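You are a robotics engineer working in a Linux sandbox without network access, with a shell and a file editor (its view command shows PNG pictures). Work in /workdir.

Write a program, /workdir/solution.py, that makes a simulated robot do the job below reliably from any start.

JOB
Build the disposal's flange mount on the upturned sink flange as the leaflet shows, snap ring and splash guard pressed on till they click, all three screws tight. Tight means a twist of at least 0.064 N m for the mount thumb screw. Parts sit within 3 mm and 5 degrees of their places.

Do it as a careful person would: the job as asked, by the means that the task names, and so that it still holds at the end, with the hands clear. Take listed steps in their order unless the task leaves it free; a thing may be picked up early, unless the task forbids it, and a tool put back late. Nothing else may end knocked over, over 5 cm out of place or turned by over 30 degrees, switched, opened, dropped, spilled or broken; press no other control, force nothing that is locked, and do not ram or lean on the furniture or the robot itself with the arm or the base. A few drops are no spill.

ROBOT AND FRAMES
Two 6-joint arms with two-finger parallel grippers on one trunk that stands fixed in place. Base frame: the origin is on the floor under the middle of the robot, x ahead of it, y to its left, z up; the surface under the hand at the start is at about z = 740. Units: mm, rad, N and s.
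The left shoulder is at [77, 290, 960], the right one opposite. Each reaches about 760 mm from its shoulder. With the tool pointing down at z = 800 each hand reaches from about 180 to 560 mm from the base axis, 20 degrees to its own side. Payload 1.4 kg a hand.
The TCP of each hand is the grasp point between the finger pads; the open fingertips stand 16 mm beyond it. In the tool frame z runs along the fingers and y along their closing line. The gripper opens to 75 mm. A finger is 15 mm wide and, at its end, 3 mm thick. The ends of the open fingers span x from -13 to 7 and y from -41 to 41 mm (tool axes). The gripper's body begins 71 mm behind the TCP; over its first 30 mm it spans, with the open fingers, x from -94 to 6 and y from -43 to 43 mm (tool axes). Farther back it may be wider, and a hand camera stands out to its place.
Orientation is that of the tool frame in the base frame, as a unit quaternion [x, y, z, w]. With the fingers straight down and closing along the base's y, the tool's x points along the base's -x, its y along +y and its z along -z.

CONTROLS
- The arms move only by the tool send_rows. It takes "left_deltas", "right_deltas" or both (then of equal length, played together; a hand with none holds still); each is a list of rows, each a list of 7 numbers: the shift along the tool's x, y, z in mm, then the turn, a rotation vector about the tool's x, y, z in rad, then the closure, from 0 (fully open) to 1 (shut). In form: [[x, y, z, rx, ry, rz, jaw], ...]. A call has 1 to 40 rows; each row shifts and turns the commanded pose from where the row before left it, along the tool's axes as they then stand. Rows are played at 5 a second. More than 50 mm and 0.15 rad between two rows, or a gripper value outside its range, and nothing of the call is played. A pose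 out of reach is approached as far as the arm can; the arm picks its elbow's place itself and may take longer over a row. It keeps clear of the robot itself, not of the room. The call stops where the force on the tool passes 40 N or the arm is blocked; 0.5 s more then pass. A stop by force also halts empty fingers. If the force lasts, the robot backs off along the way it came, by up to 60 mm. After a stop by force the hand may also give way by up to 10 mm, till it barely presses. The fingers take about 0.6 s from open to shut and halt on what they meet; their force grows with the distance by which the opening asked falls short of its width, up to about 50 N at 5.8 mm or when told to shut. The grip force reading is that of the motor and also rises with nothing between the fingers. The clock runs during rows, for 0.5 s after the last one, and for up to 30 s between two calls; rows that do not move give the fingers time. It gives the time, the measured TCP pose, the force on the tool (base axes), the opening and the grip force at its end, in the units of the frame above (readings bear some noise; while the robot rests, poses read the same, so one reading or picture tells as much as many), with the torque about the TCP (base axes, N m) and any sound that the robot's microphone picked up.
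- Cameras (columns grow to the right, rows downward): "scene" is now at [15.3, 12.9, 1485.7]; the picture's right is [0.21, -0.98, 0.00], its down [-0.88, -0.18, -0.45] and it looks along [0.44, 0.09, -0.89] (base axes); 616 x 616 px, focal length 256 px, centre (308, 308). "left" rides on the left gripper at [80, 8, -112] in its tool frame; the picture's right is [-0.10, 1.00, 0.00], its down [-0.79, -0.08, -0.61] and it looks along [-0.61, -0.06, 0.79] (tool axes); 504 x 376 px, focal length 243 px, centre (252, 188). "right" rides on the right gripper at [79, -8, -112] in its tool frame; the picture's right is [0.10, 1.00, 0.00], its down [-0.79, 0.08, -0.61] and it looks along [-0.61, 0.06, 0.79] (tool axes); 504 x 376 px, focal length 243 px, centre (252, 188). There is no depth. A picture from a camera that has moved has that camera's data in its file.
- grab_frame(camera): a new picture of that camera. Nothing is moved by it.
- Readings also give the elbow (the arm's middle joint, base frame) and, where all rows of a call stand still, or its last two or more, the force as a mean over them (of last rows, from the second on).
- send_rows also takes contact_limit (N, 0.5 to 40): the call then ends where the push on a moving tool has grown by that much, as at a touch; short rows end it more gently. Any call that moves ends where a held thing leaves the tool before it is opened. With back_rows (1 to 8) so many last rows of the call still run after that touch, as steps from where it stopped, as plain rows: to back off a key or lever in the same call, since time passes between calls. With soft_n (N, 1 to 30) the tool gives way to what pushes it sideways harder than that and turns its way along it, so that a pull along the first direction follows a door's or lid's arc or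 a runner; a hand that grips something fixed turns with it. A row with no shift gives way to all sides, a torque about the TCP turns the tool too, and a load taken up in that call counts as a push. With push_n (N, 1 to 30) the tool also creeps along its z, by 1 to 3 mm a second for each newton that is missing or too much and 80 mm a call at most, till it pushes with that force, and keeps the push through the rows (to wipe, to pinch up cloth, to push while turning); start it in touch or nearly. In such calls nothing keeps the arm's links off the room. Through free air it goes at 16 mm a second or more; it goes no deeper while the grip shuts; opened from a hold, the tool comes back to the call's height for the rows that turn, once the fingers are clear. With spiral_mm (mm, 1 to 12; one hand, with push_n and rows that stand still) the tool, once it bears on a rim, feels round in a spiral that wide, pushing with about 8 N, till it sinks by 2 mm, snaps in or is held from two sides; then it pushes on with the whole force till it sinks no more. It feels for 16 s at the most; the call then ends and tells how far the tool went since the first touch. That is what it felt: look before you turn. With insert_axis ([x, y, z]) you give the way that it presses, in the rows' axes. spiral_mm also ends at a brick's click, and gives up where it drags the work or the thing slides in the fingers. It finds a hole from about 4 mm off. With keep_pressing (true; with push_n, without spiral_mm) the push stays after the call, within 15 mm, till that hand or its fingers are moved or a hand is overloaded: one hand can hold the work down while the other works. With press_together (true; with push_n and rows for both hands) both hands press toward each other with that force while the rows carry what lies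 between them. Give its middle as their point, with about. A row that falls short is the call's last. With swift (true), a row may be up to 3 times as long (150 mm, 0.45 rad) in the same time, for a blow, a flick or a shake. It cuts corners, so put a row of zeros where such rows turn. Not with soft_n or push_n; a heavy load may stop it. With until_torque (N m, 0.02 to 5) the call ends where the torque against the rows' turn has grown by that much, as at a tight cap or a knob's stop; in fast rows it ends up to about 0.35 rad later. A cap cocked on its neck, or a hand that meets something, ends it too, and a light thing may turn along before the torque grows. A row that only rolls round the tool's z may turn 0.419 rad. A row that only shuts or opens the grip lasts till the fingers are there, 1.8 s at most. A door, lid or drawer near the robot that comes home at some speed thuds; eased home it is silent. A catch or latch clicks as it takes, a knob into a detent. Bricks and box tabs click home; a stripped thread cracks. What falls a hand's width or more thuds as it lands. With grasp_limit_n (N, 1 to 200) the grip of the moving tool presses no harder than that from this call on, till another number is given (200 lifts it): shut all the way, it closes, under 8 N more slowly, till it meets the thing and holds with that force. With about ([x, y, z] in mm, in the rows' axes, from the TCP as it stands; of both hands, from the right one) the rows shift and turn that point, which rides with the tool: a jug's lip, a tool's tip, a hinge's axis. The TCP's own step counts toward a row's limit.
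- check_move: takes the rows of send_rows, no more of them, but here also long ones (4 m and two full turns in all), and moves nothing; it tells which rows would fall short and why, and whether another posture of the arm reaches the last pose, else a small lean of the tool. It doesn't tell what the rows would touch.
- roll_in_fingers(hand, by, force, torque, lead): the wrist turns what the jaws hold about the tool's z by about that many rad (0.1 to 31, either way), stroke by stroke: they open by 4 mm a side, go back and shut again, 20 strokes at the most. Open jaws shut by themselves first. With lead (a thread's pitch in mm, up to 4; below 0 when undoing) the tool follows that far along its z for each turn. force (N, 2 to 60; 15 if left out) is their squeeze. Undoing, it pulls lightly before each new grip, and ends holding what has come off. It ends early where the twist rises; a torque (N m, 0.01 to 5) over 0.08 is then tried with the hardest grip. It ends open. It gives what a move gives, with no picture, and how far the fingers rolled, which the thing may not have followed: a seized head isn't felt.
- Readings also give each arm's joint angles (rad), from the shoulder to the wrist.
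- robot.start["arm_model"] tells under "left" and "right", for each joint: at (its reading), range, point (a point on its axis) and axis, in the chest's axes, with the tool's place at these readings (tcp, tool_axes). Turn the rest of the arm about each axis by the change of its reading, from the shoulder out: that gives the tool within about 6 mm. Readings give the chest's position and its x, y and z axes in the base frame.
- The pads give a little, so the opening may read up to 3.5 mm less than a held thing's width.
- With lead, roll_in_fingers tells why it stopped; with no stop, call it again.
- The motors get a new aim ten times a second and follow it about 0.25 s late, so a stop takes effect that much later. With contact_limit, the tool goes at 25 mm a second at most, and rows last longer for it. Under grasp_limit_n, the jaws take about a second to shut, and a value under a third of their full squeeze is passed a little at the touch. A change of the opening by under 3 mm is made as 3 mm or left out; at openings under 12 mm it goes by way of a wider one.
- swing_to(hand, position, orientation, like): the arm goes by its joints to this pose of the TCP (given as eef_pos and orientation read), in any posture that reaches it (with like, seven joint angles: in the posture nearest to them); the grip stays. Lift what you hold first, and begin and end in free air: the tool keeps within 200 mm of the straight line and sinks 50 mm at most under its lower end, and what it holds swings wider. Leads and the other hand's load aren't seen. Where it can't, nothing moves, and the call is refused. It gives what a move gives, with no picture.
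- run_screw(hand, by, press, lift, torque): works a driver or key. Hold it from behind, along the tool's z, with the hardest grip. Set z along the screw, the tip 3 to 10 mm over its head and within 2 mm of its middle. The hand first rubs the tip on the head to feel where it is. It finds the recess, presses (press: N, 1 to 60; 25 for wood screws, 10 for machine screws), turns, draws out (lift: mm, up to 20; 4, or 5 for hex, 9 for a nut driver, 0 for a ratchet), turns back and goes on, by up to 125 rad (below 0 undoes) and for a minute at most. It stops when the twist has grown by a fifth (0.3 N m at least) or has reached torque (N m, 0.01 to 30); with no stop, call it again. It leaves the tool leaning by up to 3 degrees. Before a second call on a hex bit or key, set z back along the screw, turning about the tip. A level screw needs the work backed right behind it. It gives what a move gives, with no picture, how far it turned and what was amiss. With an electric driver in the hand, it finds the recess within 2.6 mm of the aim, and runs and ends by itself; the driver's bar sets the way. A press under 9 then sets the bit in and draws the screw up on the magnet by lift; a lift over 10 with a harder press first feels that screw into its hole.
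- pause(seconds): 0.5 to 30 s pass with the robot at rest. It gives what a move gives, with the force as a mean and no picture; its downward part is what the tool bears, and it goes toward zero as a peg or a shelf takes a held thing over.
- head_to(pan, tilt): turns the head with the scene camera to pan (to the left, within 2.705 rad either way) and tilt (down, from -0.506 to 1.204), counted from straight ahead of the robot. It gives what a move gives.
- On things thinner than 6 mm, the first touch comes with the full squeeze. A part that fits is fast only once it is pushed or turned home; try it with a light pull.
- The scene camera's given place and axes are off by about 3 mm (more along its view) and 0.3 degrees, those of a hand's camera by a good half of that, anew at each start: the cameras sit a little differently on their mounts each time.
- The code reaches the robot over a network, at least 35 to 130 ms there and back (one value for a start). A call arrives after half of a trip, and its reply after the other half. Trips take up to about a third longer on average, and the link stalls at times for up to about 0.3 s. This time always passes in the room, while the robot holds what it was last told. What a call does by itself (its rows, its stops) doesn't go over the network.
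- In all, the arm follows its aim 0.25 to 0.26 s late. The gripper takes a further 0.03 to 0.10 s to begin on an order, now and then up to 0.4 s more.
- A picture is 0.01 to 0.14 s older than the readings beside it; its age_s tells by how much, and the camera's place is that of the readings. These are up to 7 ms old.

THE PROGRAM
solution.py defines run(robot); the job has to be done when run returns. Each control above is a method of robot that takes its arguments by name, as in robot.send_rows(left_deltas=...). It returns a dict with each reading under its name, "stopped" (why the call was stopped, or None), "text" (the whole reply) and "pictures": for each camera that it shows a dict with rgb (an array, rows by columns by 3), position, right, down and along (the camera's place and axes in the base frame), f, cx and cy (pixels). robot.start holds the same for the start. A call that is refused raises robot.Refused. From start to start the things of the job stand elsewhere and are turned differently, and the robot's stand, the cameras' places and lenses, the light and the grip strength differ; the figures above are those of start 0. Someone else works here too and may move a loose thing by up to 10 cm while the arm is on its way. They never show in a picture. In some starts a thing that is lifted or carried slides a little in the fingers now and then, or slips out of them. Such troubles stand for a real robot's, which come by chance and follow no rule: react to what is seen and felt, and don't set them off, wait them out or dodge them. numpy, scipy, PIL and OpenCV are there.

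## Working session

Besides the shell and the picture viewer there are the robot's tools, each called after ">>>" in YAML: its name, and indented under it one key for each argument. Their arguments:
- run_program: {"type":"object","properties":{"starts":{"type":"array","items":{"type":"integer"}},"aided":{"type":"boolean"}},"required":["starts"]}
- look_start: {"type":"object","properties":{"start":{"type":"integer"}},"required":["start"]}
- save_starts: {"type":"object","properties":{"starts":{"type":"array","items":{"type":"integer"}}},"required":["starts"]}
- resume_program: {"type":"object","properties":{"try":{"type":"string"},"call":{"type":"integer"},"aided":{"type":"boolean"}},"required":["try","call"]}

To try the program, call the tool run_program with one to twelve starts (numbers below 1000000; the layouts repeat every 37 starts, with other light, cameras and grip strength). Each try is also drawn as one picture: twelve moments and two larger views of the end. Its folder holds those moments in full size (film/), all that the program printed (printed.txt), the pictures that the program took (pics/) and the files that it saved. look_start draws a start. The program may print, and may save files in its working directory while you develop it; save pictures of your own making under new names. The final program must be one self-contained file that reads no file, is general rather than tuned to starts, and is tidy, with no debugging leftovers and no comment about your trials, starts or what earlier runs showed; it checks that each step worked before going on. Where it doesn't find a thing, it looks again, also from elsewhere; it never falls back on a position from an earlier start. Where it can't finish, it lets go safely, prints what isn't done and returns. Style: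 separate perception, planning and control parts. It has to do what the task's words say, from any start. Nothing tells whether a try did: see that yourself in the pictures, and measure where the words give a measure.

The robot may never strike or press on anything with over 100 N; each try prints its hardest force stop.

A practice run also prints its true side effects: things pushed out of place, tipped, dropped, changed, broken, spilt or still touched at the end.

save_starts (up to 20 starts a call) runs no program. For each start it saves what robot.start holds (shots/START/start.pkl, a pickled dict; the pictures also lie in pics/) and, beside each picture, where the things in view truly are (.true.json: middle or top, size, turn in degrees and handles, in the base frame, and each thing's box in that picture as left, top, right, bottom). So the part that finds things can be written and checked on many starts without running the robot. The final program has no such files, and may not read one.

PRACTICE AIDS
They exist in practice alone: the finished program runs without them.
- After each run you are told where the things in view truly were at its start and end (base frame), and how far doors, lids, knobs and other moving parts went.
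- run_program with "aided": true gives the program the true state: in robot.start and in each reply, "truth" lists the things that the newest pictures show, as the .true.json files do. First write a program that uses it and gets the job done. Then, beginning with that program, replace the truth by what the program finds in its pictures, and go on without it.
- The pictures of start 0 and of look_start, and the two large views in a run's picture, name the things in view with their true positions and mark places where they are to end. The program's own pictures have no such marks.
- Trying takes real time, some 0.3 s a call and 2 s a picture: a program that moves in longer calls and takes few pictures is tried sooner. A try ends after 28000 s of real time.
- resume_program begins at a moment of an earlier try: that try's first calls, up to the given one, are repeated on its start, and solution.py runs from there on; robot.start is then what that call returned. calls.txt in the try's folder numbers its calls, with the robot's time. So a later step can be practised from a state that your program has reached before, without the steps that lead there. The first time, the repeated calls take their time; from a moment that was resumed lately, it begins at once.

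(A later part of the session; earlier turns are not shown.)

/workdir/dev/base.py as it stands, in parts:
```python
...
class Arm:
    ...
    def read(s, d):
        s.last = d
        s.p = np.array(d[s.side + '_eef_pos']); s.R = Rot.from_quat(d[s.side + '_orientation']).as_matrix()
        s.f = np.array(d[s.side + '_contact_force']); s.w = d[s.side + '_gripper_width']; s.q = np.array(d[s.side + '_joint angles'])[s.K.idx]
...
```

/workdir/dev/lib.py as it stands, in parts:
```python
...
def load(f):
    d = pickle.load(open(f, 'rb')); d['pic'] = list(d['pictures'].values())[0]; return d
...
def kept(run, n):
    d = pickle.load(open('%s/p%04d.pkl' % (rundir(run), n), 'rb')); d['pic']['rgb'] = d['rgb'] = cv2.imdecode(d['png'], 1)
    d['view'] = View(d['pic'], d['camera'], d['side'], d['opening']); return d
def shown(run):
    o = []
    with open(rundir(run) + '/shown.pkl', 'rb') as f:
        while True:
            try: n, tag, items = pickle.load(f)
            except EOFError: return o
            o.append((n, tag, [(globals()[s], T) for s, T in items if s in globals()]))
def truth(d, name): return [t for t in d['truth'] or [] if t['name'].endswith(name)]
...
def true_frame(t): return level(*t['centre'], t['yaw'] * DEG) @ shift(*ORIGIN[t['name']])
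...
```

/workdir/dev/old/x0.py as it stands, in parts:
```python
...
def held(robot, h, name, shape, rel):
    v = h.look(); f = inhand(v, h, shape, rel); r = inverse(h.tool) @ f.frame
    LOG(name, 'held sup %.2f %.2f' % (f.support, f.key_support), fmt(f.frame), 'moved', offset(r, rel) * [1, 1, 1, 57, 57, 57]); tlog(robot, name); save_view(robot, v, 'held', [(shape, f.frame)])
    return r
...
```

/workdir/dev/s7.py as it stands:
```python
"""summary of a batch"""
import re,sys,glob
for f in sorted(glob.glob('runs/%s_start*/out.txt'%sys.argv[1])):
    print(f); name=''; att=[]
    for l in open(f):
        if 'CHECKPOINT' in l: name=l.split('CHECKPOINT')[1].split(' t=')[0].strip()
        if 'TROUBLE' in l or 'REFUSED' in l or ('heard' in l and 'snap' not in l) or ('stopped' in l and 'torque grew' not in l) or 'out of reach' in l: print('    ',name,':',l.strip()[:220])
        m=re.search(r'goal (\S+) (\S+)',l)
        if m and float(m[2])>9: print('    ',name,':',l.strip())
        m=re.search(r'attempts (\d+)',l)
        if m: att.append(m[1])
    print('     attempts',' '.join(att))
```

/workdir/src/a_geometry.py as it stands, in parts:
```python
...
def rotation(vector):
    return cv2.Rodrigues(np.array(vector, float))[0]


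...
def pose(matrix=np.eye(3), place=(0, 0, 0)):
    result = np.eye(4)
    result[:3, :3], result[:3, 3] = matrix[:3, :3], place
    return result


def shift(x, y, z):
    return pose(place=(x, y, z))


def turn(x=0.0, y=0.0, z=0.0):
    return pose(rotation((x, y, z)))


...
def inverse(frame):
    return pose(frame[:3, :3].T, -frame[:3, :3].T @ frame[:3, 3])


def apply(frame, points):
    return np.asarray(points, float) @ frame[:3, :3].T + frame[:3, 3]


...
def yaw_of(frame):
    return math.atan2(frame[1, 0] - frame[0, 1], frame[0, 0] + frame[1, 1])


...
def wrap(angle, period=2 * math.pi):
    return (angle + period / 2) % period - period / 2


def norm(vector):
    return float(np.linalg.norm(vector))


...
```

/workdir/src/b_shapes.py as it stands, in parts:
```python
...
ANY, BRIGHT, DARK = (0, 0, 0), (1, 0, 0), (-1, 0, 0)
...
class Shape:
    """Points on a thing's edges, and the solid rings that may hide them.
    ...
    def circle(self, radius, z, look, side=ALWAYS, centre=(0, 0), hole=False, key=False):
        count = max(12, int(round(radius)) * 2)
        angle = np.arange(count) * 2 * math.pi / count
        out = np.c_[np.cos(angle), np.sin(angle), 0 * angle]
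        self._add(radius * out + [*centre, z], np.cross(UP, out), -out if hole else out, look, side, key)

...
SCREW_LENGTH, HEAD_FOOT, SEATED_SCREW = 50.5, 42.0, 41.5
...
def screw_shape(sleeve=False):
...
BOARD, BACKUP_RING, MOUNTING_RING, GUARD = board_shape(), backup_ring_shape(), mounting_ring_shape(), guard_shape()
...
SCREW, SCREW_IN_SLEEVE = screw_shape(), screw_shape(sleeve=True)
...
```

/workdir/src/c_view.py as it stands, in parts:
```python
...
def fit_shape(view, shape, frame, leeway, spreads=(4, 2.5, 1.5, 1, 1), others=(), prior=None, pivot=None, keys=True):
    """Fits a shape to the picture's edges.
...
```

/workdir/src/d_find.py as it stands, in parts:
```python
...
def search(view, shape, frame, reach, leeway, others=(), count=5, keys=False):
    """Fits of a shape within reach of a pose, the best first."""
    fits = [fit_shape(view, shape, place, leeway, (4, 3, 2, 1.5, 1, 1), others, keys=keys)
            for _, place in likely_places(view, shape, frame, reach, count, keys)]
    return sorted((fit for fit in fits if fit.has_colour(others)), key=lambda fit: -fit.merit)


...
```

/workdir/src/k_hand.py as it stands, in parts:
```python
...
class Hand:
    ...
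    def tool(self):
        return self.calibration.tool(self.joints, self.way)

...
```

View /workdir/m.png

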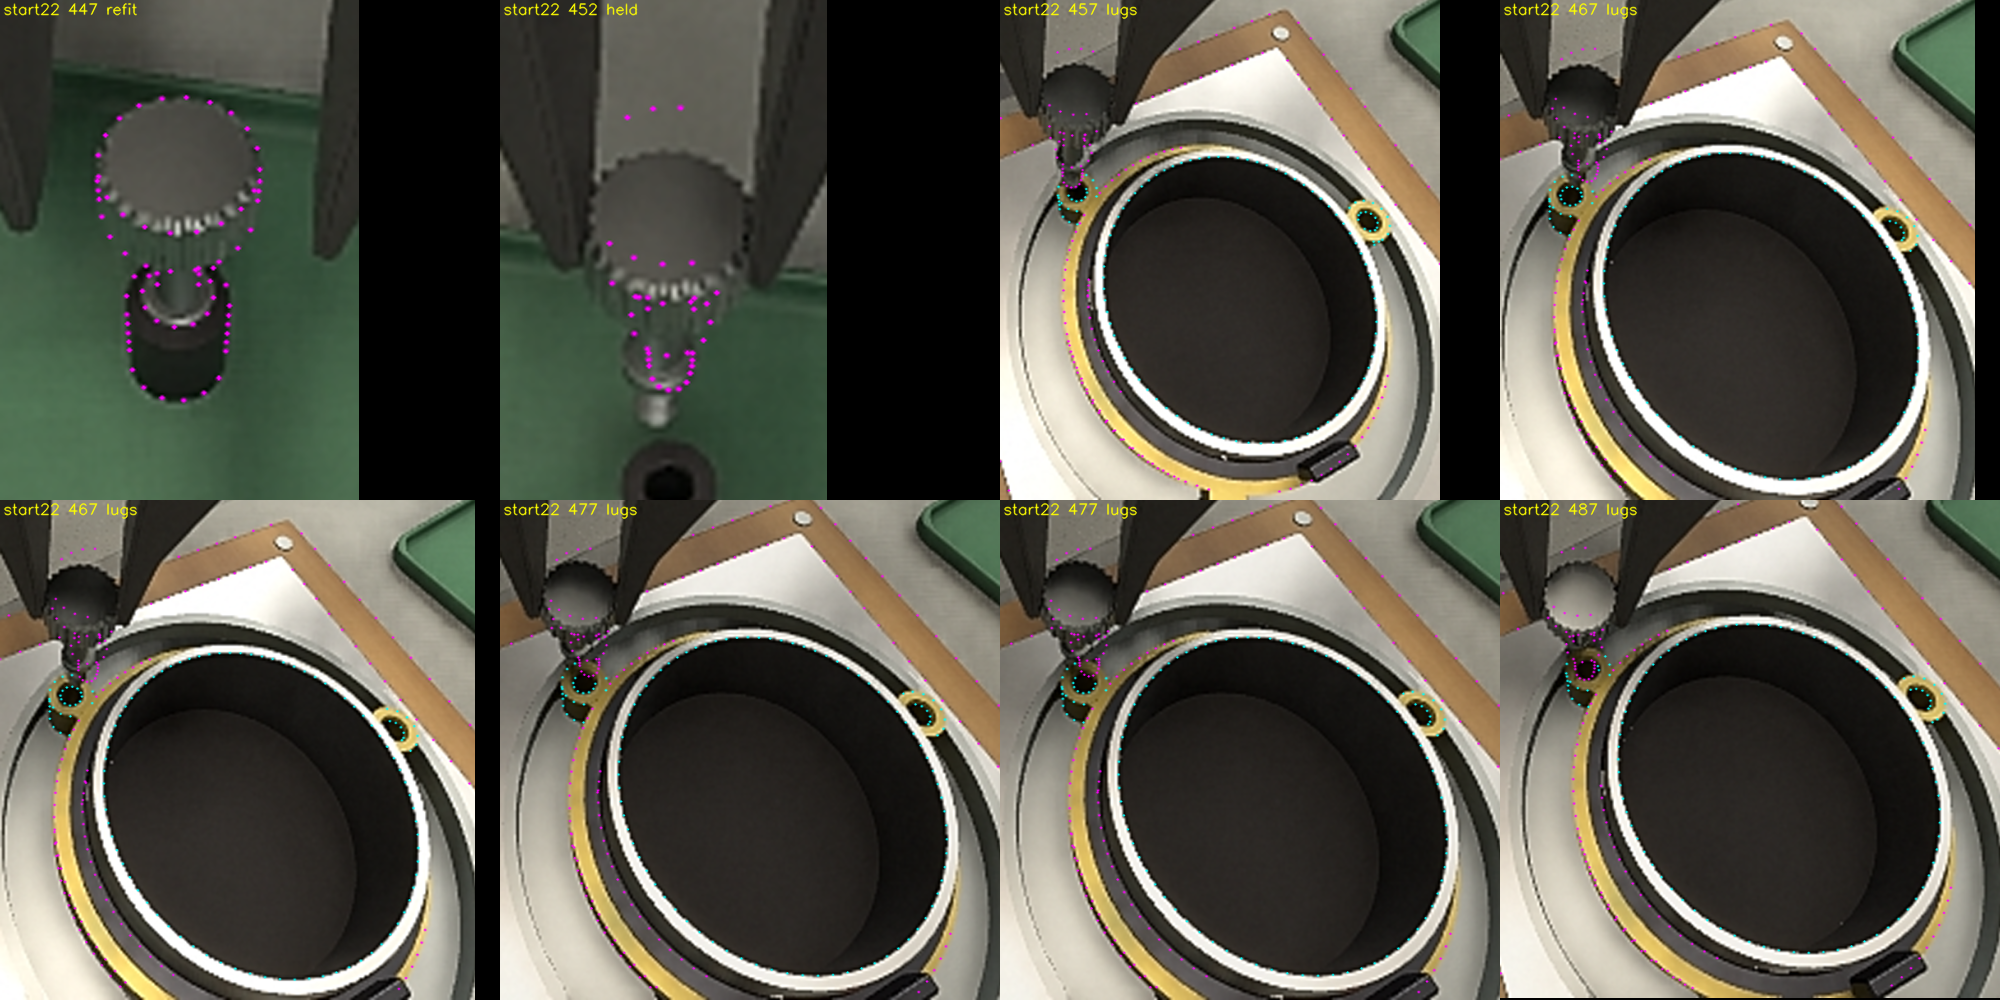

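```bash
cd /workdir; cat dev/s5.py; for r in 044 046 047; do python3 dev/s5.py $r; done | cut -c1-220; grep -h "held thumb" runs/04[67]_start*/out.txt | awk '{print $7=="sup"?$8:$7}' | sort -n | awk '{a[NR]=$1} END{print NR, a[int(NR*.02)],a[int(NR*.05)],a[int(NR*.1)],a[int(NR*.25)],a[int(NR*.5)],a[int(NR*.9)]}'; for r in 046 047; do python3 dev/s7.py $r | grep attempts; done
```

```text
"""jumps of the held pose"""
import re,sys,glob,numpy as np
np.set_printoptions(precision=1,suppress=True)
for f in sorted(glob.glob('runs/%s_start*/out.txt'%sys.argv[1])):
    last=None; picks=0
    for l in open(f):
        if 'gripped' in l: last=np.zeros(6); op=float(l.split()[-1]); picks+=1; lastline=''
        m=re.search(r'held (.*) open (\S+) sup (\S+) slid \[(.*?)\]',l)
        if m and last is not None:
            v=np.array(m[4].split(),float)
            if (np.abs(v-last)[:3].max()>3 or np.abs(v-last)[3:].max()>4.5 or abs(float(m[2])-op)>.6 or float(m[3])<.5): print(f.split('/')[1],l.split()[0],m[1],'sup',m[3],'open',op,m[2],last,v)
            last=v; op=float(m[2])
    print(f,picks,'picks')
044_start1 142 backup ring sup 0.94 open 2.0 2.0 [0. 0. 0. 0. 0. 0.] [-8.8  0.9 -2.  -0.5  0.4 -3.3]
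044_start1 835 splash guard sup 0.81 open 4.5 4.5 [0. 0. 0. 0. 0. 0.] [-4.3  0.5 -2.2  3.6  0.6 -0.3]
runs/044_start1/out.txt 9 picks
runs/044_start13/out.txt 1 picks
044_start2 138 backup ring sup 0.87 open 2.9 2.9 [0. 0. 0. 0. 0. 0.] [-4.8 -0.2 -1.4 -0.2 -0.2 -0.1]
044_start2 142 backup ring sup 0.87 open 2.9 2.2 [-4.8 -0.2 -1.4 -0.2 -0.2 -0.1] [-6.8 -0.5 -0.4  0.2  0.4  1.6]
044_start2 837 splash guard sup 0.92 open 4.1 4.0 [0. 0. 0. 0. 0. 0.] [-5.4  0.3  0.1  0.4  0.2 -8.4]
runs/044_start2/out.txt 9 picks
044_start3 207 mounting ring sup 0.69 open 6.2 6.2 [0. 0. 0. 0. 0. 0.] [-3.1 -0.4  0.7 -0.5 -0.2  3.5]
044_start3 782 splash guard sup 0.87 open 4.6 4.6 [0. 0. 0. 0. 0. 0.] [-3.8  0.  -0.4  1.   0.8 -6.2]
runs/044_start3/out.txt 10 picks
044_start31 135 backup ring sup 0.93 open 2.9 2.9 [0. 0. 0. 0. 0. 0.] [-5.2 -0.6  0.3  0.2 -0.1  0.1]
044_start31 931 splash guard sup 0.85 open 4.3 4.3 [0. 0. 0. 0. 0. 0.] [-3.9 -0.9  0.1 -0.4 -0.2 -5.9]
runs/044_start31/out.txt 10 picks
044_start4 106 backup ring sup 0.94 open 2.4 2.2 [0. 0. 0. 0. 0. 0.] [-8.  -0.5 -1.5 -0.  -0.4 -2.5]
044_start4 144 mounting ring sup 0.82 open 6.2 6.2 [0. 0. 0. 0. 0. 0.] [-3.2  0.8 -0.   0.2  0.2  3.9]
044_start4 737 splash guard sup 0.89 open 4.1 4.1 [0. 0. 0. 0. 0. 0.] [-6.1  0.4  0.3 -1.5 -0.2  2.3]
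runs/044_start4/out.txt 8 picks
044_start6 130 backup ring sup 0.83 open 2.0 2.0 [0. 0. 0. 0. 0. 0.] [-7.5 -0.7 -0.   0.2 -0.4  2.1]
044_start6 180 mounting ring sup 0.71 open 6.2 6.2 [0. 0. 0. 0. 0. 0.] [-3.1 -0.4  0.6 -0.6 -0.5 -3.5]
044_start6 816 splash guard sup 0.87 open 4.0 4.0 [0. 0. 0. 0. 0. 0.] [-3.2  0.8 -0.7  0.4  1.5 -5.5]
044_start6 832 splash guard sup 0.70 open 4.0 4.0 [-2.9  1.1 -0.5 -0.3  1.7 -5.2] [-2.9  1.2 -0.5  1.   1.6  1.8]
runs/044_start6/out.txt 9 picks
044_start7 135 backup ring sup 0.88 open 2.6 2.6 [0. 0. 0. 0. 0. 0.] [-6.  -0.6 -0.5  0.5  0.1  0.8]
044_start7 148 backup ring sup 0.78 open 2.6 1.4 [-6.1 -0.4  0.1  0.5  0.   1. ] [-8.9  0.5 10.4  6.1  3.7 -0.3]
044_start7 176 mounting ring sup 0.81 open 7.6 7.6 [0. 0. 0. 0. 0. 0.] [-3.3 -0.2 -0.3  0.7  0.3 -2.8]
044_start7 240 snap ring sup 0.82 open 2.8 2.8 [0. 0. 0. 0. 0. 0.] [ 4.   0.4  0.4  0.  -0.6  0.6]
044_start7 834 splash guard sup 0.86 open 4.1 4.1 [0. 0. 0. 0. 0. 0.] [-3.7 -0.7 -0.6  1.1  0.9 -6.2]
runs/044_start7/out.txt 10 picks
044_start8 225 mounting ring sup 0.74 open 7.5 7.5 [0. 0. 0. 0. 0. 0.] [-3.4  0.2  0.4 -1.2 -0.3 -3.5]
044_start8 845 splash guard sup 0.87 open 4.2 4.2 [0. 0. 0. 0. 0. 0.] [-4.8 -0.3 -1.4  0.6  0.4 -7.2]
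runs/044_start8/out.txt 8 picks
044_start9 136 backup ring sup 0.92 open 3.1 3.1 [0. 0. 0. 0. 0. 0.] [-3.7  1.1 -0.6 -0.3 -0.1  3.2]
runs/044_start9/out.txt 10 picks
046_start1 124 fiber gasket sup 0.81 open 14.8 14.8 [0. 0. 0. 0. 0. 0.] [-3.4 -1.   1.4 -0.9  3.7 -0.7]
046_start1 204 backup ring sup 0.94 open 2.5 2.5 [0. 0. 0. 0. 0. 0.] [-5.9  1.5 -0.1 -0.5  0.3 -0.8]
046_start1 987 splash guard sup 0.83 open 3.9 3.9 [0. 0. 0. 0. 0. 0.] [-5.5 -0.1  0.6 -1.   0.1 -8.2]
runs/046_start1/out.txt 9 picks
046_start10 178 backup ring sup 0.93 open 2.7 2.7 [0. 0. 0. 0. 0. 0.] [-5.5 -0.1 -1.3  0.8  0.3 -0.5]
runs/046_start10/out.txt 8 picks
runs/046_start11/out.txt 8 picks
046_start12 177 backup ring sup 0.94 open 3.1 3.1 [0. 0. 0. 0. 0. 0.] [-5.3 -0.2 -0.3  0.2 -0.1 -0.3]
046_start12 941 splash guard sup 0.89 open 4.1 4.1 [0. 0. 0. 0. 0. 0.] [-4.3 -0.6 -1.2 -1.3  0.9 -7.8]
runs/046_start12/out.txt 8 picks
046_start13 131 fiber gasket sup 0.65 open 1.8 1.8 [0. 0. 0. 0. 0. 0.] [ 0.7  0.3 -3.7  0.5  0.7  0.2]
046_start13 233 mounting ring sup 0.75 open 6.3 6.3 [0. 0. 0. 0. 0. 0.] [-3.2  1.4  0.7 -0.4 -0.6 -3. ]
046_start13 993 splash guard sup 0.85 open 4.5 4.5 [0. 0. 0. 0. 0. 0.] [-3.4 -0.5 -0.   0.8  0.3 -4.4]
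runs/046_start13/out.txt 8 picks
046_start14 246 mounting ring sup 0.67 open 6.2 6.2 [0. 0. 0. 0. 0. 0.] [-3.4  1.8  2.1 -1.2 -0.  -3.6]
046_start14 364 snap ring sup 0.41 open 2.6 2.6 [-0.4  0.8 -0.6 -0.8 -0.2 -0.3] [-0.5  0.6 -0.5 -6.7 -4.6 -0.2]
046_start14 972 splash guard sup 0.88 open 3.9 3.9 [0. 0. 0. 0. 0. 0.] [-5.  -0.2 -0.5 -0.2  0.7  7.9]
runs/046_start14/out.txt 9 picks
046_start15 138 backup ring sup 0.93 open 2.9 2.9 [0. 0. 0. 0. 0. 0.] [-5.5 -0.8  0.1  0.3  0.   0.4]
046_start15 143 backup ring sup 0.92 open 2.9 2.2 [-5.5 -0.8  0.1  0.3  0.   0.4] [-7.2 -1.   1.5  0.7  1.4  2.1]
046_start15 888 splash guard sup 0.86 open 4.3 4.3 [0. 0. 0. 0. 0. 0.] [-5.2  0.3 -0.4 -0.6 -0.1  5.6]
runs/046_start15/out.txt 8 picks
046_start16 209 mounting ring sup 0.79 open 7.8 7.8 [0. 0. 0. 0. 0. 0.] [-4.1 -0.8 -0.9 -0.2 -0.2 -4.2]
runs/046_start16/out.txt 3 picks
046_start18 186 backup ring sup 0.95 open 2.2 2.2 [0. 0. 0. 0. 0. 0.] [-6.8 -0.2  0.4 -0.2  0.  -1.5]
046_start18 191 backup ring sup 0.91 open 2.2 1.6 [-6.8 -0.2  0.4 -0.2  0.  -1.5] [-7.  -0.2  3.  -1.1  0.7 -1.8]
046_start18 201 backup ring sup 0.92 open 1.6 1.4 [-7.  -0.2  3.  -1.1  0.7 -1.8] [-6.4  0.9  8.6 -4.1  1.8 -1.6]
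runs/046_start18/out.txt 9 picks
046_start20 183 backup ring sup 0.90 open 1.5 1.5 [0. 0. 0. 0. 0. 0.] [-5.  -0.8  0.5  0.9 -0.4 -0. ]
046_start20 227 mounting ring sup 0.82 open 7.5 7.5 [0. 0. 0. 0. 0. 0.] [-3.2 -0.4  0.7  0.2  0.3  4.2]
046_start20 895 splash guard sup 0.90 open 4.5 4.5 [0. 0. 0. 0. 0. 0.] [-3.5 -0.3 -0.7 -1.1  0.3  4.4]
runs/046_start20/out.txt 8 picks
046_start31 143 backup ring sup 0.93 open 2.9 2.6 [0. 0. 0. 0. 0. 0.] [-5.1 -0.5  0.4  0.4  0.7  0.2]
046_start31 248 mounting ring sup 0.83 open 7.7 7.7 [0. 0. 0. 0. 0. 0.] [-4.1  0.9 -1.  -0.   0.3 -4.9]
046_start31 297 snap ring sup 0.76 open 2.6 2.4 [0. 0. 0. 0. 0. 0.] [ 3.  -1.5  0.2  0.1  4.6 -3. ]
046_start31 998 splash guard sup 0.86 open 4.6 4.6 [0. 0. 0. 0. 0. 0.] [-2.8 -0.1 -0.8 -0.5  0.4 -5.3]
runs/046_start31/out.txt 10 picks
runs/046_start5/out.txt 8 picks
047_start16 163 backup ring sup 0.94 open 3.0 1.5 [-0.1 -1.1  0.3  0.3  0.4  0.1] [ 6.2 -2.2  7.7  4.   4.2 -4.4]
047_start16 220 mounting ring sup 0.84 open 7.8 7.2 [0. 0. 0. 0. 0. 0.] [-1.7  0.1  1.3 -0.6  2.6 -5.6]
047_start16 847 splash guard sup 0.89 open 4.8 4.5 [0. 0. 0. 0. 0. 0.] [-3.3 -0.5 -0.7  0.3  0.3 -5.4]
runs/047_start16/out.txt 8 picks
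047_start17 195 backup ring sup 0.89 open 3.1 3.1 [0. 0. 0. 0. 0. 0.] [-3.8  0.2 -0.5  0.4 -0.1 -3.2]
047_start17 297 mounting ring sup 0.83 open 7.8 7.8 [0. 0. 0. 0. 0. 0.] [-3.6  0.5 -0.3 -0.1 -0.  -4.1]
047_start17 971 splash guard sup 0.87 open 4.7 4.7 [0. 0. 0. 0. 0. 0.] [-3.9 -0.1 -0.6  0.6  0.7 -6.5]
runs/047_start17/out.txt 10 picks
047_start19 181 backup ring sup 0.86 open 3.2 3.2 [0. 0. 0. 0. 0. 0.] [-4.4  0.2 -0.4  0.1 -0.3  3.7]
047_start19 224 mounting ring sup 0.84 open 6.4 6.4 [0. 0. 0. 0. 0. 0.] [-3.2 -0.5  0.  -0.  -0.1  4.1]
047_start19 803 splash guard sup 0.81 open 4.4 4.4 [0. 0. 0. 0. 0. 0.] [-3.   0.6 -1.   1.4  0.6 -4.1]
runs/047_start19/out.txt 8 picks
047_start21 137 backup ring sup 0.91 open 1.6 1.6 [0. 0. 0. 0. 0. 0.] [-4.7 -0.3  0.4 -0.9 -0.3 -4. ]
047_start21 858 splash guard sup 0.83 open 4.6 4.6 [0. 0. 0. 0. 0. 0.] [-4.4 -0.3 -0.3  0.9  0.6 -6.2]
runs/047_start21/out.txt 8 picks
047_start22 238 backup ring sup 0.94 open 2.6 2.6 [0. 0. 0. 0. 0. 0.] [-4.5  1.2  0.1  0.  -0.4  3.8]
047_start22 293 mounting ring sup 0.83 open 6.3 6.3 [0. 0. 0. 0. 0. 0.] [-3.3  0.5 -0.6 -0.4 -0.7 -3.7]
047_start22 457 thumb screw sup 0.59 open 18.1 18.1 [-2.4  0.  -1.  -0.2 -2.9  0. ] [ 2.1  1.3  0.5 -1.4  2.7  0. ]
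047_start22 467 thumb screw sup 0.65 open 18.1 18.1 [ 2.1  1.3  0.5 -1.4  2.7  0. ] [-0.1 -1.8 -0.2 -0.4 -0.1  0. ]
047_start22 500 thumb screw sup 0.52 open 18.1 18.1 [-2.4 -1.8 -0.7  0.1 -3.   0. ] [ 2.4 -0.8  0.1  0.9  3.   0. ]
047_start22 509 thumb screw sup 0.47 open 18.1 18.1 [ 2.4 -0.8  0.1  0.9  3.   0. ] [ 2.3  1.5  0.2 -0.9  3.   0. ]
047_start22 517 thumb screw sup 0.45 open 18.1 18.1 [ 2.3  1.5  0.2 -0.9  3.   0. ] [-2.  -0.4 -0.3  0.2 -2.6  0. ]
047_start22 523 thumb screw sup 0.50 open 18.1 18.1 [-2.  -0.4 -0.3  0.2 -2.6  0. ] [ 2.1 -0.   0.1  0.1  2.7  0. ]
runs/047_start22/out.txt 6 picks
047_start23 131 backup ring sup 0.89 open 2.0 2.0 [0. 0. 0. 0. 0. 0.] [-7.4  0.1  0.3  0.4 -0.7  6.2]
047_start23 897 splash guard sup 0.84 open 4.3 4.3 [0. 0. 0. 0. 0. 0.] [-3.1  0.2 -0.9  0.9  0.4 -5. ]
runs/047_start23/out.txt 8 picks
047_start24 148 backup ring sup 0.70 open 2.2 1.9 [0. 0. 0. 0. 0. 0.] [-7.8 -0.4  0.9  0.6 -0.9  6.5]
047_start24 199 mounting ring sup 0.81 open 7.4 7.4 [0. 0. 0. 0. 0. 0.] [-3.4 -0.7  1.2  1.1 -0.   3.9]
runs/047_start24/out.txt 8 picks
047_start25 884 splash guard sup 0.88 open 4.3 4.3 [0. 0. 0. 0. 0. 0.] [-3.6  1.  -0.2 -0.2  0.2  4.8]
runs/047_start25/out.txt 9 picks
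047_start26 134 backup ring sup 0.92 open 3.5 3.5 [0. 0. 0. 0. 0. 0.] [-5.3  0.8 -1.2  0.1 -0.2 -4.4]
047_start26 194 mounting ring sup 0.83 open 7.4 7.4 [0. 0. 0. 0. 0. 0.] [-3.4  0.1  0.6  0.2 -0.1  3.6]
047_start26 925 splash guard sup 0.90 open 4.3 4.3 [0. 0. 0. 0. 0. 0.] [-5.  -0.2 -0.1 -0.7  0.3 -8.7]
runs/047_start26/out.txt 8 picks
047_start27 161 backup ring sup 0.95 open 2.0 2.0 [0. 0. 0. 0. 0. 0.] [-7.2 -0.2 -0.5 -0.1 -0.2 -6.2]
047_start27 210 mounting ring sup 0.72 open 6.2 6.2 [0. 0. 0. 0. 0. 0.] [-3.3  0.7  1.2 -0.8 -0.9 -3. ]
047_start27 961 splash guard sup 0.89 open 4.4 4.2 [0. 0. 0. 0. 0. 0.] [-4.4  0.1 -1.1  0.6  1.2 -7. ]
047_start27 966 splash guard sup 0.65 open 4.2 3.6 [-4.4  0.1 -1.1  0.6  1.2 -7. ] [ -6.2   0.3   0.3  -1.4  -1.9 -11.2]
runs/047_start27/out.txt 8 picks
047_start28 293 mounting ring sup 0.64 open 6.5 6.1 [-2.6  1.2  1.  -0.6 -0.3 -3.1] [-2.1  1.9  4.4 -3.7 -0.7 -3.2]
047_start28 362 snap ring sup 0.55 open 2.9 2.9 [-1.8  0.  -0.1 -0.1 -0.1  1.6] [-3.2  1.4 -0.7 -5.2 -7.2  1.8]
047_start28 369 snap ring sup 0.67 open 2.9 2.9 [-3.2  1.4 -0.7 -5.2 -7.2  1.8] [-2.7  0.9  0.2  1.1  0.6  2.4]
047_start28 386 snap ring sup 0.44 open 2.9 2.9 [-1.8  0.1 -0.1  0.1 -0.1  1.6] [-2.   0.2 -0.3 -0.2 -0.6  1.7]
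047_start28 1055 splash guard sup 0.82 open 4.3 4.3 [0. 0. 0. 0. 0. 0.] [-3.7 -0.4 -1.1  1.1  0.6 -5. ]
runs/047_start28/out.txt 9 picks
047_start29 89 fiber gasket sup 0.74 open 14.8 14.8 [0. 0. 0. 0. 0. 0.] [-5.2 -0.3  1.5 -0.7  5.7  0.5]
047_start29 95 fiber gasket sup 0.61 open 14.8 14.8 [-5.2 -0.3  1.5 -0.7  5.7  0.5] [-1.8  0.1 -1.9 -0.9  2.6  0.4]
047_start29 208 mounting ring sup 0.81 open 6.1 6.1 [-2.4  1.4  1.5 -1.2 -0.4 -2.6] [-2.   2.3  6.2 -4.9 -0.8 -3.1]
runs/047_start29/out.txt 3 picks
320 0.52 0.60 0.65 0.74 0.79 0.86
     attempts 2 1 1 1 1 1 1 1
     attempts 1 1 2 6 1 1 1 1
     attempts 1 1 1 1 1 2 1 1
     attempts 1 1 2 1 1 1 1 1
     attempts 1 1 1 1 2 3 1 1
     attempts 1 1 1 1 1 1 1 1
     attempts 1 1 1 2 1 1 1 1
     attempts 1 1 2
     attempts 1 1 1 1 1 1 1 1
     attempts 4 1 1 1 1 1 1 1
     attempts 1 1 1 1 1 1 1 2
     attempts 1 1 1 1 1 1 1 1
     attempts 1 1 1 1 1 1 1 1
     attempts 1 1 1 1 1 1 1 1
     attempts 1 1 1 1 1 1 1 1
     attempts 1 1 1 1 1 1 1 1
     attempts 1 1 1 1 2
     attempts 1 1 1 1 1 1 1 1
     attempts 1 1 1 1 1 1 1 1
     attempts 1 1 1 1 1 1 1 1
     attempts 1 1 1 1 1 1 1 1
     attempts 1 1 1 1 2 1 1 1
     attempts 1 1 1 1 2 1 1 1
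     attempts 1 1 1
```

```bash
cd /workdir; cat > dev/t21.py <<'E'
"""collect held screw views"""
exec(open('/workdir/dev/lib.py').read())
import re
cases=[]
for run in sorted(sum((glob.glob('runs/%s_start*'%r) for r in sys.argv[1:]),[])):
    run=run.split('/')[1]; S=shown(run); held={n:i[0] for n,t,i in S if t=='held'}; boards={n:i[0][1] for n,t,i in S if t in('board','track')}; lugs={n:i[0][1] for n,t,i in S if t=='lugs'}
    k=0
    for l in open('runs/%s/out.txt'%run):
        if 'gripped' in l: k+=1; first=None
        m=re.search(r'(\d+) +held (.*) open (\S+) sup (\S+) slid \[(.*?)\]',l)
        if not m: continue
        n=int(m[1]); shape,frame=held[n]
        if shape is not SCREW: continue
        d=kept(run,n); f=truth(d,'flange')
        v=np.array(m[5].split(),float); h=inverse(d['tool'])@frame; g=pose(rotation(-v[3:]/57)@h[:3,:3],h[:3,3]-v[:3])
        if first is None: first=g
        true=None; tilt=None
        if f and n in boards:
            ts=[t for t in truth(d,'screw')]; rel=apply(inverse(boards[n])@frame,(0,0,25.5)); B=true_frame(f[0]); B=B@turn(z=round(wrap(yaw_of(boards[n])-yaw_of(B))/(math.pi/2))*math.pi/2)
            ts.sort(key=lambda t:norm(apply(inverse(B),t['centre'])-rel))
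            if ts: true=apply(inverse(B),ts[0]['centre']); tilt=ts[0]['tilt']
        cases.append(dict(run=run,k=k,n=n,held=h,gripped=first,board=boards.get(n),ring=lugs.get(n),true=true,tilt=tilt,sup=float(m[4])))
pickle.dump(cases,open('dev/screws.pkl','wb')); print(len(cases))
E
python3 dev/t21.py 046 047
cat > dev/t22.py <<'E'
exec(open('/workdir/dev/lib.py').read())
cases=pickle.load(open('dev/screws.pkl','rb'))
def fit2(view,tool,held,others,pen):
    pivot=tool@shift(2,0,11); out=[]
    for slide,sw in itertools.product((0,3,6,9,12),(0,-.12,.12,-.25,.25,-.4,.4)):
        prior=pivot@shift(0,0,slide)@turn(y=sw)@inverse(pivot)@tool@held
        f=fit_shape(view,SCREW,prior,[0.3,1.5,1,0.04,0.04,0.001],(4,2.5,1.5,1,1),others,pivot=pivot)
        out.append((f.support,slide,sw,f))
    return out
R=[]
for c in cases:
    if len(sys.argv)>1 and sys.argv[1] not in c['run']: continue
    d=kept(c['run'],c['n']); others=[(BOARD,c['board'])] if c['board'] is not None else []
    out=fit2(d['view'],d['tool'],c['gripped'],others,0); null=out[0]; best=max(out,key=lambda o:o[0]); alt=max([o for o in out if o[1]>3 or abs(o[2])>.13],key=lambda o:o[0])
    e=lambda f:(apply(inverse(c['board'])@f.frame,(0,0,25.5))-c['true']).round(1) if c['true'] is not None else None
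    R.append((null[0],best[0],alt[0]))
    if alt[0]>null[0]-0.02 or len(sys.argv)>1: print(c['run'],c['n'],'null %.2f'%null[0],e(null[3]),'alt %.2f'%alt[0],alt[1:3],e(alt[3]),'tilt',c['tilt'],'n',round(null[3].share,2),round(alt[3].share,2))
R=np.array(R); print(np.percentile(R[:,0]-R[:,2],[1,5,10,25,50]))
E
time python3 dev/t22.py
```

```text
320
046_start12 413 null 0.60 [ 2.  -1.5  0.4] alt 0.67 (0, -0.25) [-1.3  2.1  0.9] tilt 0 n 0.67 0.6
046_start13 376 null 0.65 [ 0.2 -2.4  1.9] alt 0.64 (0, -0.25) [-1.6  2.2  1.8] tilt 3 n 0.66 0.59
046_start13 830 null 0.51 [ 2.5 -1.5  0.3] alt 0.55 (12, -0.25) [ -5.   2. -12.] tilt 0 n 0.66 0.79
046_start14 445 null 0.69 [ 0.2 -0.9 -0.3] alt 0.69 (0, -0.4) [-2.2  7.1  1. ] tilt 0 n 0.72 0.58
046_start14 804 null 0.65 [ 0.2 -1.3  0.2] alt 0.64 (0, -0.25) [-2.1  2.6  0.6] tilt 2 n 0.7 0.65
046_start14 810 null 0.67 [ 0.3 -1.3  0.5] alt 0.66 (0, -0.25) [-2.4  3.   1. ] tilt 2 n 0.72 0.65
046_start14 823 null 0.54 [ 1.7 -1.2 -0.1] alt 0.61 (0, -0.25) [-0.5  2.7  0.6] tilt 0 n 0.72 0.66
046_start18 400 null 0.58 [ 0.2 -2.5  0. ] alt 0.60 (0, -0.25) [-1.7  2.6  1. ] tilt 2 n 0.69 0.62
046_start18 403 null 0.53 [-0.4 -2.5  0.3] alt 0.54 (12, -0.25) [ -3.3   3.6 -11.2] tilt 0 n 0.69 0.73
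046_start18 587 null 0.55 [ 0.1 -2.7  0.4] alt 0.57 (0, -0.25) [-0.7  1.6  1.3] tilt 0 n 0.65 0.58
046_start18 777 null 0.60 [ 0.3 -2.8  0.1] alt 0.58 (9, -0.12) [-1.   1.1 -8.9] tilt 0 n 0.66 0.7
046_start20 378 null 0.70 [-1.3 -2.1  1. ] alt 0.72 (9, -0.12) [ 2.1  0.3 -8. ] tilt 0 n 0.67 0.72
046_start31 439 null 0.64 [-1.4  1.3  0.9] alt 0.65 (0, -0.25) [ 1.9 -0.8  1.1] tilt 0 n 0.67 0.65
046_start31 818 null 0.58 [-3.3  1.5  0.3] alt 0.65 (6, -0.25) [ 1.7 -1.7 -6. ] tilt 0 n 0.69 0.67
046_start5 419 null 0.69 [-0.3 -0.8  0.6] alt 0.72 (0, -0.25) [3.9 0.1 1.9] tilt 0 n 0.65 0.5
047_start16 492 null 0.80 [0.3 1.4 1.4] alt 0.79 (3, -0.4) [-3.3 -5.1  0.8] tilt 1 n 0.66 0.52
047_start17 467 null 0.73 [-1.9 -0.4  1.4] alt 0.73 (0, -0.4) [4.2 2.6 3.3] tilt 0 n 0.63 0.52
047_start17 641 null 0.58 [2.2 1.9 1.5] alt 0.73 (6, -0.12) [-0.1  0.9 -4. ] tilt 1 n 0.68 0.63
047_start17 644 null 0.62 [2.1 1.2 1.1] alt 0.69 (12, 0.12) [  4.8   2.3 -10.6] tilt 0 n 0.6 0.47
047_start17 821 null 0.70 [-1.4 -1.4  1.3] alt 0.75 (0, -0.4) [4.6 2.7 3.2] tilt 0 n 0.58 0.52
047_start19 365 null 0.75 [-0.7 -1.6  0.7] alt 0.77 (9, -0.4) [ 3.9  3.1 -7.2] tilt 0 n 0.64 0.63
047_start19 498 null 0.75 [2.2 1.4 1.3] alt 0.74 (0, -0.4) [-4.8 -2.7  2.8] tilt 0 n 0.59 0.52
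047_start21 328 null 0.59 [0.7 0.5 0. ] alt 0.61 (9, -0.12) [-1.3 -2.5 -8.3] tilt 0 n 0.69 0.73
047_start21 682 null 0.59 [-1.8  0.4 -0.7] alt 0.61 (0, -0.4) [ 2.4 -5.3  2.1] tilt 1 n 0.66 0.52
047_start21 691 null 0.67 [-1.4  0.   0. ] alt 0.72 (0, -0.4) [ 2.3 -5.6  2.3] tilt 0 n 0.65 0.52
047_start22 452 null 0.43 None alt 0.82 (6, 0) None tilt None n 0.63 0.67
047_start22 457 null 0.50 [ 0.2 -0.1  8.5] alt 0.85 (6, 0) [ 0.5 -0.3  2.1] tilt 4 n 0.64 0.67
047_start22 467 null 0.64 [ 2.5 -2.   8.8] alt 0.86 (6, 0) [ 1.1 -1.4  1.9] tilt 3 n 0.63 0.67
047_start22 477 null 0.56 [ 3.9 -2.2  8.1] alt 0.80 (6, -0.4) [-2.3  1.4  4.3] tilt 7 n 0.63 0.56
047_start22 487 null 0.58 [ 6.6 -1.8  8.2] alt 0.86 (6, -0.4) [0.8 1.2 3.1] tilt 11 n 0.63 0.56
047_start22 497 null 0.57 [ 9.  -3.7  5.9] alt 0.85 (3, -0.4) [2.  0.3 5.1] tilt 17 n 0.65 0.48
047_start22 500 null 0.49 [11.1 -5.4  6. ] alt 0.73 (3, -0.4) [ 4.6 -1.2  4.1] tilt 23 n 0.63 0.52
047_start22 509 null 0.44 [11.5 -6.5  3.8] alt 0.74 (3, -0.4) [ 5.7 -1.6  3.4] tilt 30 n 0.62 0.48
047_start22 517 null 0.46 [11.5 -6.3  3.3] alt 0.67 (3, -0.4) [ 5.2 -2.3  3.5] tilt 33 n 0.64 0.52
047_start22 523 null 0.50 [10.8 -5.5  4.5] alt 0.73 (3, -0.25) [ 7.2 -2.9  2.3] tilt 27 n 0.64 0.56
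047_start22 528 null 0.49 [11.8 -5.4  3.6] alt 0.70 (0, -0.4) [ 5.4 -2.   5.7] tilt 32 n 0.64 0.48
047_start22 531 null 0.56 [12.1 -5.3  3.9] alt 0.78 (0, -0.4) [ 4.8 -2.3  6.4] tilt 30 n 0.64 0.52
047_start23 350 null 0.71 [-0.9 -3.6  0.3] alt 0.73 (0, -0.4) [1.3 3.2 1. ] tilt 0 n 0.68 0.63
047_start25 552 null 0.63 [-1.5  1.   0.2] alt 0.67 (0, -0.25) [ 2.1 -2.8  0.9] tilt 0 n 0.69 0.6
047_start25 735 null 0.63 [-1.9  2.4  0.1] alt 0.68 (0, -0.25) [ 1.1 -1.7  0.7] tilt 0 n 0.67 0.6
047_start27 394 null 0.54 [ 3.4 -2.8  0.8] alt 0.59 (6, -0.25) [-1.2  0.9 -5.3] tilt 0 n 0.66 0.69
047_start27 785 null 0.72 [ 0.7 -0.2  0.1] alt 0.73 (0, -0.4) [-3.5 -6.1  2.8] tilt 2 n 0.64 0.48
047_start27 805 null 0.76 [1.  0.2 0.1] alt 0.74 (0, -0.4) [-3.1 -5.8  2.8] tilt 0 n 0.66 0.48
047_start28 470 null 0.64 [ 0.9 -1.9  0.1] alt 0.63 (12, 0) [ -0.9   0.4 -12. ] tilt 1 n 0.67 0.78
047_start28 487 null 0.63 [ 0.5 -2.2 -0.2] alt 0.64 (0, -0.25) [-1.8  2.5  0.5] tilt 0 n 0.69 0.6
047_start28 660 null 0.55 [ 0.6 -0.6 -1.2] alt 0.60 (9, -0.12) [ -1.9   2.1 -10.4] tilt 2 n 0.67 0.75
047_start28 677 null 0.66 [ 0.7 -0.9 -0.8] alt 0.65 (9, -0.12) [-2.3  1.3 -9.9] tilt 0 n 0.67 0.73
047_start28 680 null 0.48 [ 1.5 -1.5 -0.7] alt 0.65 (0, -0.25) [-2.1  2.2  0.9] tilt 0 n 0.69 0.6
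[-0.28 -0.07 -0.02  0.07  0.13]
real	1m36.625s
user	1m35.055s
sys	0m1.742s
```

```bash
cd /workdir; cat > dev/t22.py <<'E'
exec(open('/workdir/dev/lib.py').read())
from multiprocessing import Pool
cases=pickle.load(open('dev/screws.pkl','rb'))
def variant(k):
    s=screw_shape()
    for i in range(1,k):
        e=Shape(); e.circle(9.55,SCREW_LENGTH+.1,ANY); T=turn(z=i*2*math.pi/20/k)
        for j in (0,3,6): e.rows[:,j:j+3]=apply(T,e.rows[:,j:j+3])
        s.rows=np.vstack([s.rows,e.rows])
    return s
S=variant(int(sys.argv[1]))
def one(c):
    d=kept(c['run'],c['n']); others=[(BOARD,c['board'])] if c['board'] is not None else []; view,tool,held=d['view'],d['tool'],c['gripped']
    pivot=tool@shift(2,0,11); out=[]
    for slide,sw in itertools.product((0,3,6,9,12),(0,-.12,.12,-.25,.25,-.4,.4)):
        prior=pivot@shift(0,0,slide)@turn(y=sw)@inverse(pivot)@tool@held
        f=fit_shape(view,S,prior,[0.3,1.5,1,0.04,0.04,0.001],(4,2.5,1.5,1,1),others,pivot=pivot)
        e=(apply(inverse(c['board'])@f.frame,(0,0,25.5))-c['true']).round(1) if c['true'] is not None else None
        out.append((f.support,slide,sw,e,f.share))
    return out
with Pool(2) as p: res=p.map(one,cases)
R=[];E=[]
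for c,out in zip(cases,res):
    null=out[0]; a1=max([o for o in out if o[1]>3],key=lambda o:o[0]); a2=max([o for o in out if o[1]<=3 and abs(o[2])>.13],key=lambda o:o[0])
    if 'start22' in c['run']: print(c['n'],'null %.2f'%null[0],'slid %.2f'%a1[0],a1[1:4],'swiv %.2f'%a2[0],a2[1:4])
    else:
        R.append((null[0],a1[0],a2[0]))
        if null[3] is not None: E.append(null[3])
R=np.array(R); print('null',np.percentile(R[:,0],[0,1,5,25,50]),'null-slid',np.percentile(R[:,0]-R[:,1],[0,1,5,25,50]),'null-swiv',np.percentile(R[:,0]-R[:,2],[0,1,5,25,50]),'max alt',R[:,1:].max(0))
E=np.array(E); print(E.mean(0),E.std(0))
E
time python3 dev/t22.py 1;python3 dev/t22.py 3
```

```text
452 null 0.43 slid 0.82 (6, 0, None) swiv 0.51 (3, -0.25, None)
457 null 0.50 slid 0.85 (6, 0, array([ 0.5, -0.3,  2.1])) swiv 0.56 (0, 0.25, array([ 4.4, -1.4,  9.2]))
467 null 0.64 slid 0.86 (6, 0, array([ 1.1, -1.4,  1.9])) swiv 0.62 (0, 0.25, array([ 5.7, -4.8,  8.3]))
477 null 0.56 slid 0.80 (6, -0.4, array([-2.3,  1.4,  4.3])) swiv 0.77 (3, -0.25, array([ 0.8, -0.5,  5.1]))
487 null 0.58 slid 0.86 (6, -0.4, array([0.8, 1.2, 3.1])) swiv 0.77 (3, -0.4, array([0.5, 0.6, 5.2]))
497 null 0.57 slid 0.67 (6, 0, array([ 8.1, -3.3,  0.7])) swiv 0.85 (3, -0.4, array([2. , 0.3, 5.1]))
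500 null 0.49 slid 0.63 (6, -0.12, array([ 9.3, -3.9,  0.7])) swiv 0.73 (3, -0.4, array([ 4.6, -1.2,  4.1]))
509 null 0.44 slid 0.64 (6, -0.25, array([ 7.8, -2.9,  0.1])) swiv 0.74 (3, -0.4, array([ 5.7, -1.6,  3.4]))
517 null 0.46 slid 0.58 (6, -0.25, array([ 7. , -3.1, -0.7])) swiv 0.67 (3, -0.4, array([ 5.2, -2.3,  3.5]))
523 null 0.50 slid 0.72 (6, -0.12, array([ 9.2, -5. , -1.6])) swiv 0.73 (3, -0.25, array([ 7.2, -2.9,  2.3]))
528 null 0.49 slid 0.57 (12, 0.12, array([12.7, -6.5, -8.4])) swiv 0.70 (0, -0.4, array([ 5.4, -2. ,  5.7]))
531 null 0.56 slid 0.67 (6, -0.25, array([ 7.9, -1.9, -0.6])) swiv 0.78 (0, -0.4, array([ 4.8, -2.3,  6.4]))
null [0.48 0.54 0.6  0.72 0.78] null-slid [-0.16 -0.07  0.    0.1   0.15] null-swiv [-0.17 -0.07 -0.02  0.1   0.17] max alt [0.77 0.79]
[ 0.3  -0.73  0.67] [1.38 1.41 0.59]
452 null 0.50 slid 0.84 (9, 0, None) swiv 0.50 (3, -0.25, None)
457 null 0.42 slid 0.88 (9, 0, array([ 0.2, -0.2,  0.8])) swiv 0.62 (3, -0.25, array([-2.8,  3.3,  6.4]))
467 null 0.49 slid 0.88 (9, 0, array([ 0.8, -1.1,  0.7])) swiv 0.63 (3, -0.25, array([-1. ,  1.7,  6.4]))
477 null 0.52 slid 0.79 (9, -0.25, array([-0.3, -0.1,  0.3])) swiv 0.70 (3, -0.4, array([-2.1,  1.3,  5.7]))
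487 null 0.53 slid 0.80 (6, -0.12, array([ 6.2, -1.3,  2.9])) swiv 0.74 (3, -0.4, array([0.4, 0.6, 5.3]))
497 null 0.53 slid 0.74 (6, -0.4, array([1.6, 0.7, 4.1])) swiv 0.87 (3, -0.4, array([1.9, 0.4, 5.1]))
500 null 0.41 slid 0.74 (6, -0.12, array([ 9.4, -3.8,  0.9])) swiv 0.81 (3, -0.25, array([ 7.9, -2.8,  3.4]))
509 null 0.32 slid 0.75 (6, -0.25, array([ 7.8, -3. ,  0.5])) swiv 0.84 (3, -0.4, array([ 5.9, -1.7,  3.2]))
517 null 0.34 slid 0.67 (6, -0.25, array([ 6.9, -4. ,  0.3])) swiv 0.76 (3, -0.4, array([ 5.4, -2.5,  3.3]))
523 null 0.41 slid 0.81 (6, -0.25, array([ 6.6, -3.3,  1.2])) swiv 0.80 (3, -0.4, array([ 5.3, -2. ,  3.5]))
528 null 0.39 slid 0.68 (6, -0.4, array([ 5.2, -1.8,  2.5])) swiv 0.79 (0, -0.25, array([ 7.3, -2.2,  2.8]))
531 null 0.39 slid 0.80 (6, -0.4, array([ 4.5, -1.2,  3.2])) swiv 0.83 (3, -0.25, array([ 6.2, -3.4,  1.9]))
null [0.51 0.58 0.63 0.76 0.81] null-slid [-0.08 -0.03  0.05  0.13  0.2 ] null-swiv [-0.09 -0.04  0.03  0.14  0.2 ] max alt [0.79 0.87]
[ 0.29 -0.73  0.76] [1.38 1.44 0.57]
real	0m57.921s
user	1m49.943s
sys	0m2.350s
```

```bash
cd /workdir; awk '$1>=327 && $1<=400' runs/047_start28/out.txt | cut -c1-230; python3 dev/vm.py 4 c 047_start28 346 351 362 369 386 046_start14 364
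```

```text
 327       found snap ring sup 0.77 merit 0.77 [321.2 -126.1 752.7 | yaw -0.0 tilt -1.4,0.2] TRUE (321 -114 752 y-159 t1)
 327       profile 199 peak 0.28 rival 0.17
 327    plan right 1.8723812320062887 [46.6 -0.4 23.2 | yaw 90.0 tilt -0.0,-9.9] turned False
 332       refit snap ring sup 0.80 first 0.80 share 1.00 [321.8 -125.7 752.6 | yaw -161.0 tilt -1.2,-0.2] TRUE (321 -114 752 y-159 t1)
 335       refit snap ring sup 0.75 first 0.75 share 0.92 [322.6 -126.1 751.8 | yaw -161.0 tilt -1.3,0.2] TRUE (321 -114 752 y-159 t1)
 337       settle 0 miss [-0.95 -2.04 -0.9 ] f [ 0.2 -0.6  0.9] sag [ 4.47 -2.15 -0.95 -2.72  2.6   4.43]
 339       settle 1 miss [-0.34  0.81  0.09] f [-0.4 -0.3  0.3] sag [ 2.76 -1.34 -1.99 -1.51  2.28  1.92]
 341       refit snap ring sup 0.71 first 0.71 share 0.86 [322.4 -125.9 751.7 | yaw -161.0 tilt -1.4,0.3] TRUE (321 -114 752 y-159 t1)
 341    before grip miss [ 0.62  0.03 -0.28]
 342    gripped 2.9
 346       held snap ring open 2.9 sup 0.85 slid [-1.84  0.3  -0.25 -0.09 -0.15  1.63] 
 346    goal 0.0 0.6930461955164022
 351       held snap ring open 2.9 sup 0.64 slid [-1.7  -0.15 -0.4  -0.33  0.07  1.58] TRUE (1 1 102 y1 t1)
 351       board sup 0.95 merit 0.85 [424.4 55.9 740.4 | yaw -87.6 tilt 0.0,-0.2] TRUE (425 68 740 y-88 t0)
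 353       settle 0 miss [-0.01 -0.62  0.61] f [0.6 1.  0.8] sag [  0.7    7.93 -13.51   9.39   0.19   2.34]
 355       settle 1 miss [-0.2  -0.62  0.92] f [0.7 1.1 0.2] sag [  1.38  10.85 -17.7   11.4    1.32   2.9 ]
 357       settle 2 miss [ 0.01 -0.41  0.81] f [-0.5 -0.8  0.3] sag [  1.47  11.48 -17.76  10.45   0.97   1.58]
 359       held snap ring open 2.9 sup 0.75 slid [-1.77  0.03 -0.13 -0.07 -0.05  1.61] TRUE (0 1 78 y1 t1)
 359       track sup 0.91 share 0.52 key 0.88 [424.3 55.4 740.2 | yaw -87.6 tilt 0.0,-0.0] TRUE (425 68 740 y-88 t0)
 359    over [-0.1 0.1 78.1 | yaw -0.3 tilt -0.1,-0.1] f [0.5 0.  0.7]
 362       free fit taken 0.39 0.55
 362       held snap ring open 2.9 sup 0.55 slid [-3.23  1.45 -0.65 -5.23 -7.15  1.79] TRUE (-0 -0 64 y1 t1)
 362       track sup 0.96 share 0.57 key 0.98 [424.8 55.4 740.5 | yaw -87.7 tilt -0.1,-0.1] TRUE (425 68 740 y-88 t0)
 362    over [-1.0 -0.0 64.8 | yaw 0.6 tilt 4.8,-6.6] f [0.2 0.3 0.4]
 363 TROUBLE the right hand cannot reach [426.   9. 845.] settle
 365    goal 300.0 12.243861216184953
 369       held snap ring open 2.9 sup 0.67 slid [-2.69  0.95  0.23  1.13  0.64  2.42] TRUE (1 -0 96 y-59 t10)
 369       board sup 0.96 merit 0.85 [424.1 55.3 740.2 | yaw -87.5 tilt 0.0,-0.1] TRUE (425 68 740 y-88 t0)
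 371       settle 0 miss [-0.04 -0.75 -1.51] f [-0.5 -0.5 -0.2] sag [  1.44   8.01 -15.39   7.68  -0.74   1.26]
 373       settle 1 miss [ 0.24  0.08 -0.48] f [-1.4 -1.   0.6] sag [ 1.58  4.3  -8.99  2.69 -0.86  2.39]
 375       held snap ring open 2.9 sup 0.88 slid [-1.8   0.05 -0.08  0.09 -0.11  1.61] TRUE (0 -1 76 y-58 t0)
 375       track sup 0.80 share 0.65 key 0.73 [425.1 55.6 740.3 | yaw -87.7 tilt -0.1,0.1] TRUE (425 68 740 y-88 t0)
 375    over [1.7 -0.8 77.0 | yaw 1.2 tilt 0.5,-0.6] f [ 0.  -0.7 -0.3]
 377       settle 0 miss [0.39 0.63 0.64] f [-0.5  0.  -0.2] sag [ 0.88  4.22 -7.19  2.41 -1.38  0.4 ]
 379       settle 1 miss [ 0.7  -0.38  2.47] f [ 0.3 -0.6 -0.7] sag [ 2.4   7.6  -9.57  3.85  0.48  2.54]
 381       settle 2 miss [-0.03 -0.36 -0.52] f [0.7 0.6 0. ] sag [ 2.19  7.32 -9.67  3.58 -0.16  1.64]
 383       held snap ring open 2.9 sup 0.75 slid [-1.8   0.06 -0.05  0.1  -0.11  1.61] TRUE (0 1 76 y-59 t1)
 383       track sup 0.77 share 0.55 key 0.63 [424.7 55.5 740.6 | yaw -87.7 tilt -0.0,0.1] TRUE (425 68 740 y-88 t0)
 383    over [0.1 0.4 76.5 | yaw -0.1 tilt -0.1,-0.2] f [-1.1 -0.2  0.4]
 386       held snap ring open 2.9 sup 0.44 slid [-2.02  0.21 -0.33 -0.18 -0.55  1.73] TRUE (0 -0 66 y-59 t1)
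 386       track sup 0.89 share 0.65 key 0.91 [425.1 55.9 740.4 | yaw -87.7 tilt -0.1,-0.1] TRUE (425 68 740 y-88 t0)
 386    over [0.8 -0.5 66.5 | yaw 0.1 tilt -0.2,-0.1] f [-0.1  0.9  0.7]
 386    attempts 1
 391       board sup 0.95 merit 0.95 [424.4 55.3 740.4 | yaw -87.7 tilt 0.1,-0.1] TRUE (425 68 740 y-88 t0)
 391       lugs sup 0.68 key 0.60 rival 0.23 n 1 [0.0 -1.1 40.0 | yaw 119.8 tilt 0.0,-0.0] TRUE (1 -1 40 y0 t0)
 391       mounted snap ring sup 0.70 share 0.33 [-0.1 -0.0 57.6 | yaw -60.0 tilt -0.5,-0.7] TRUE (0 1 58 y-59 t0)
 391 CHECKPOINT press the snap ring home t=516
 399       board sup 0.93 merit 0.93 [423.4 55.7 740.8 | yaw -89.4 tilt 0.0,0.1] TRUE (425 68 740 y-88 t0)
```

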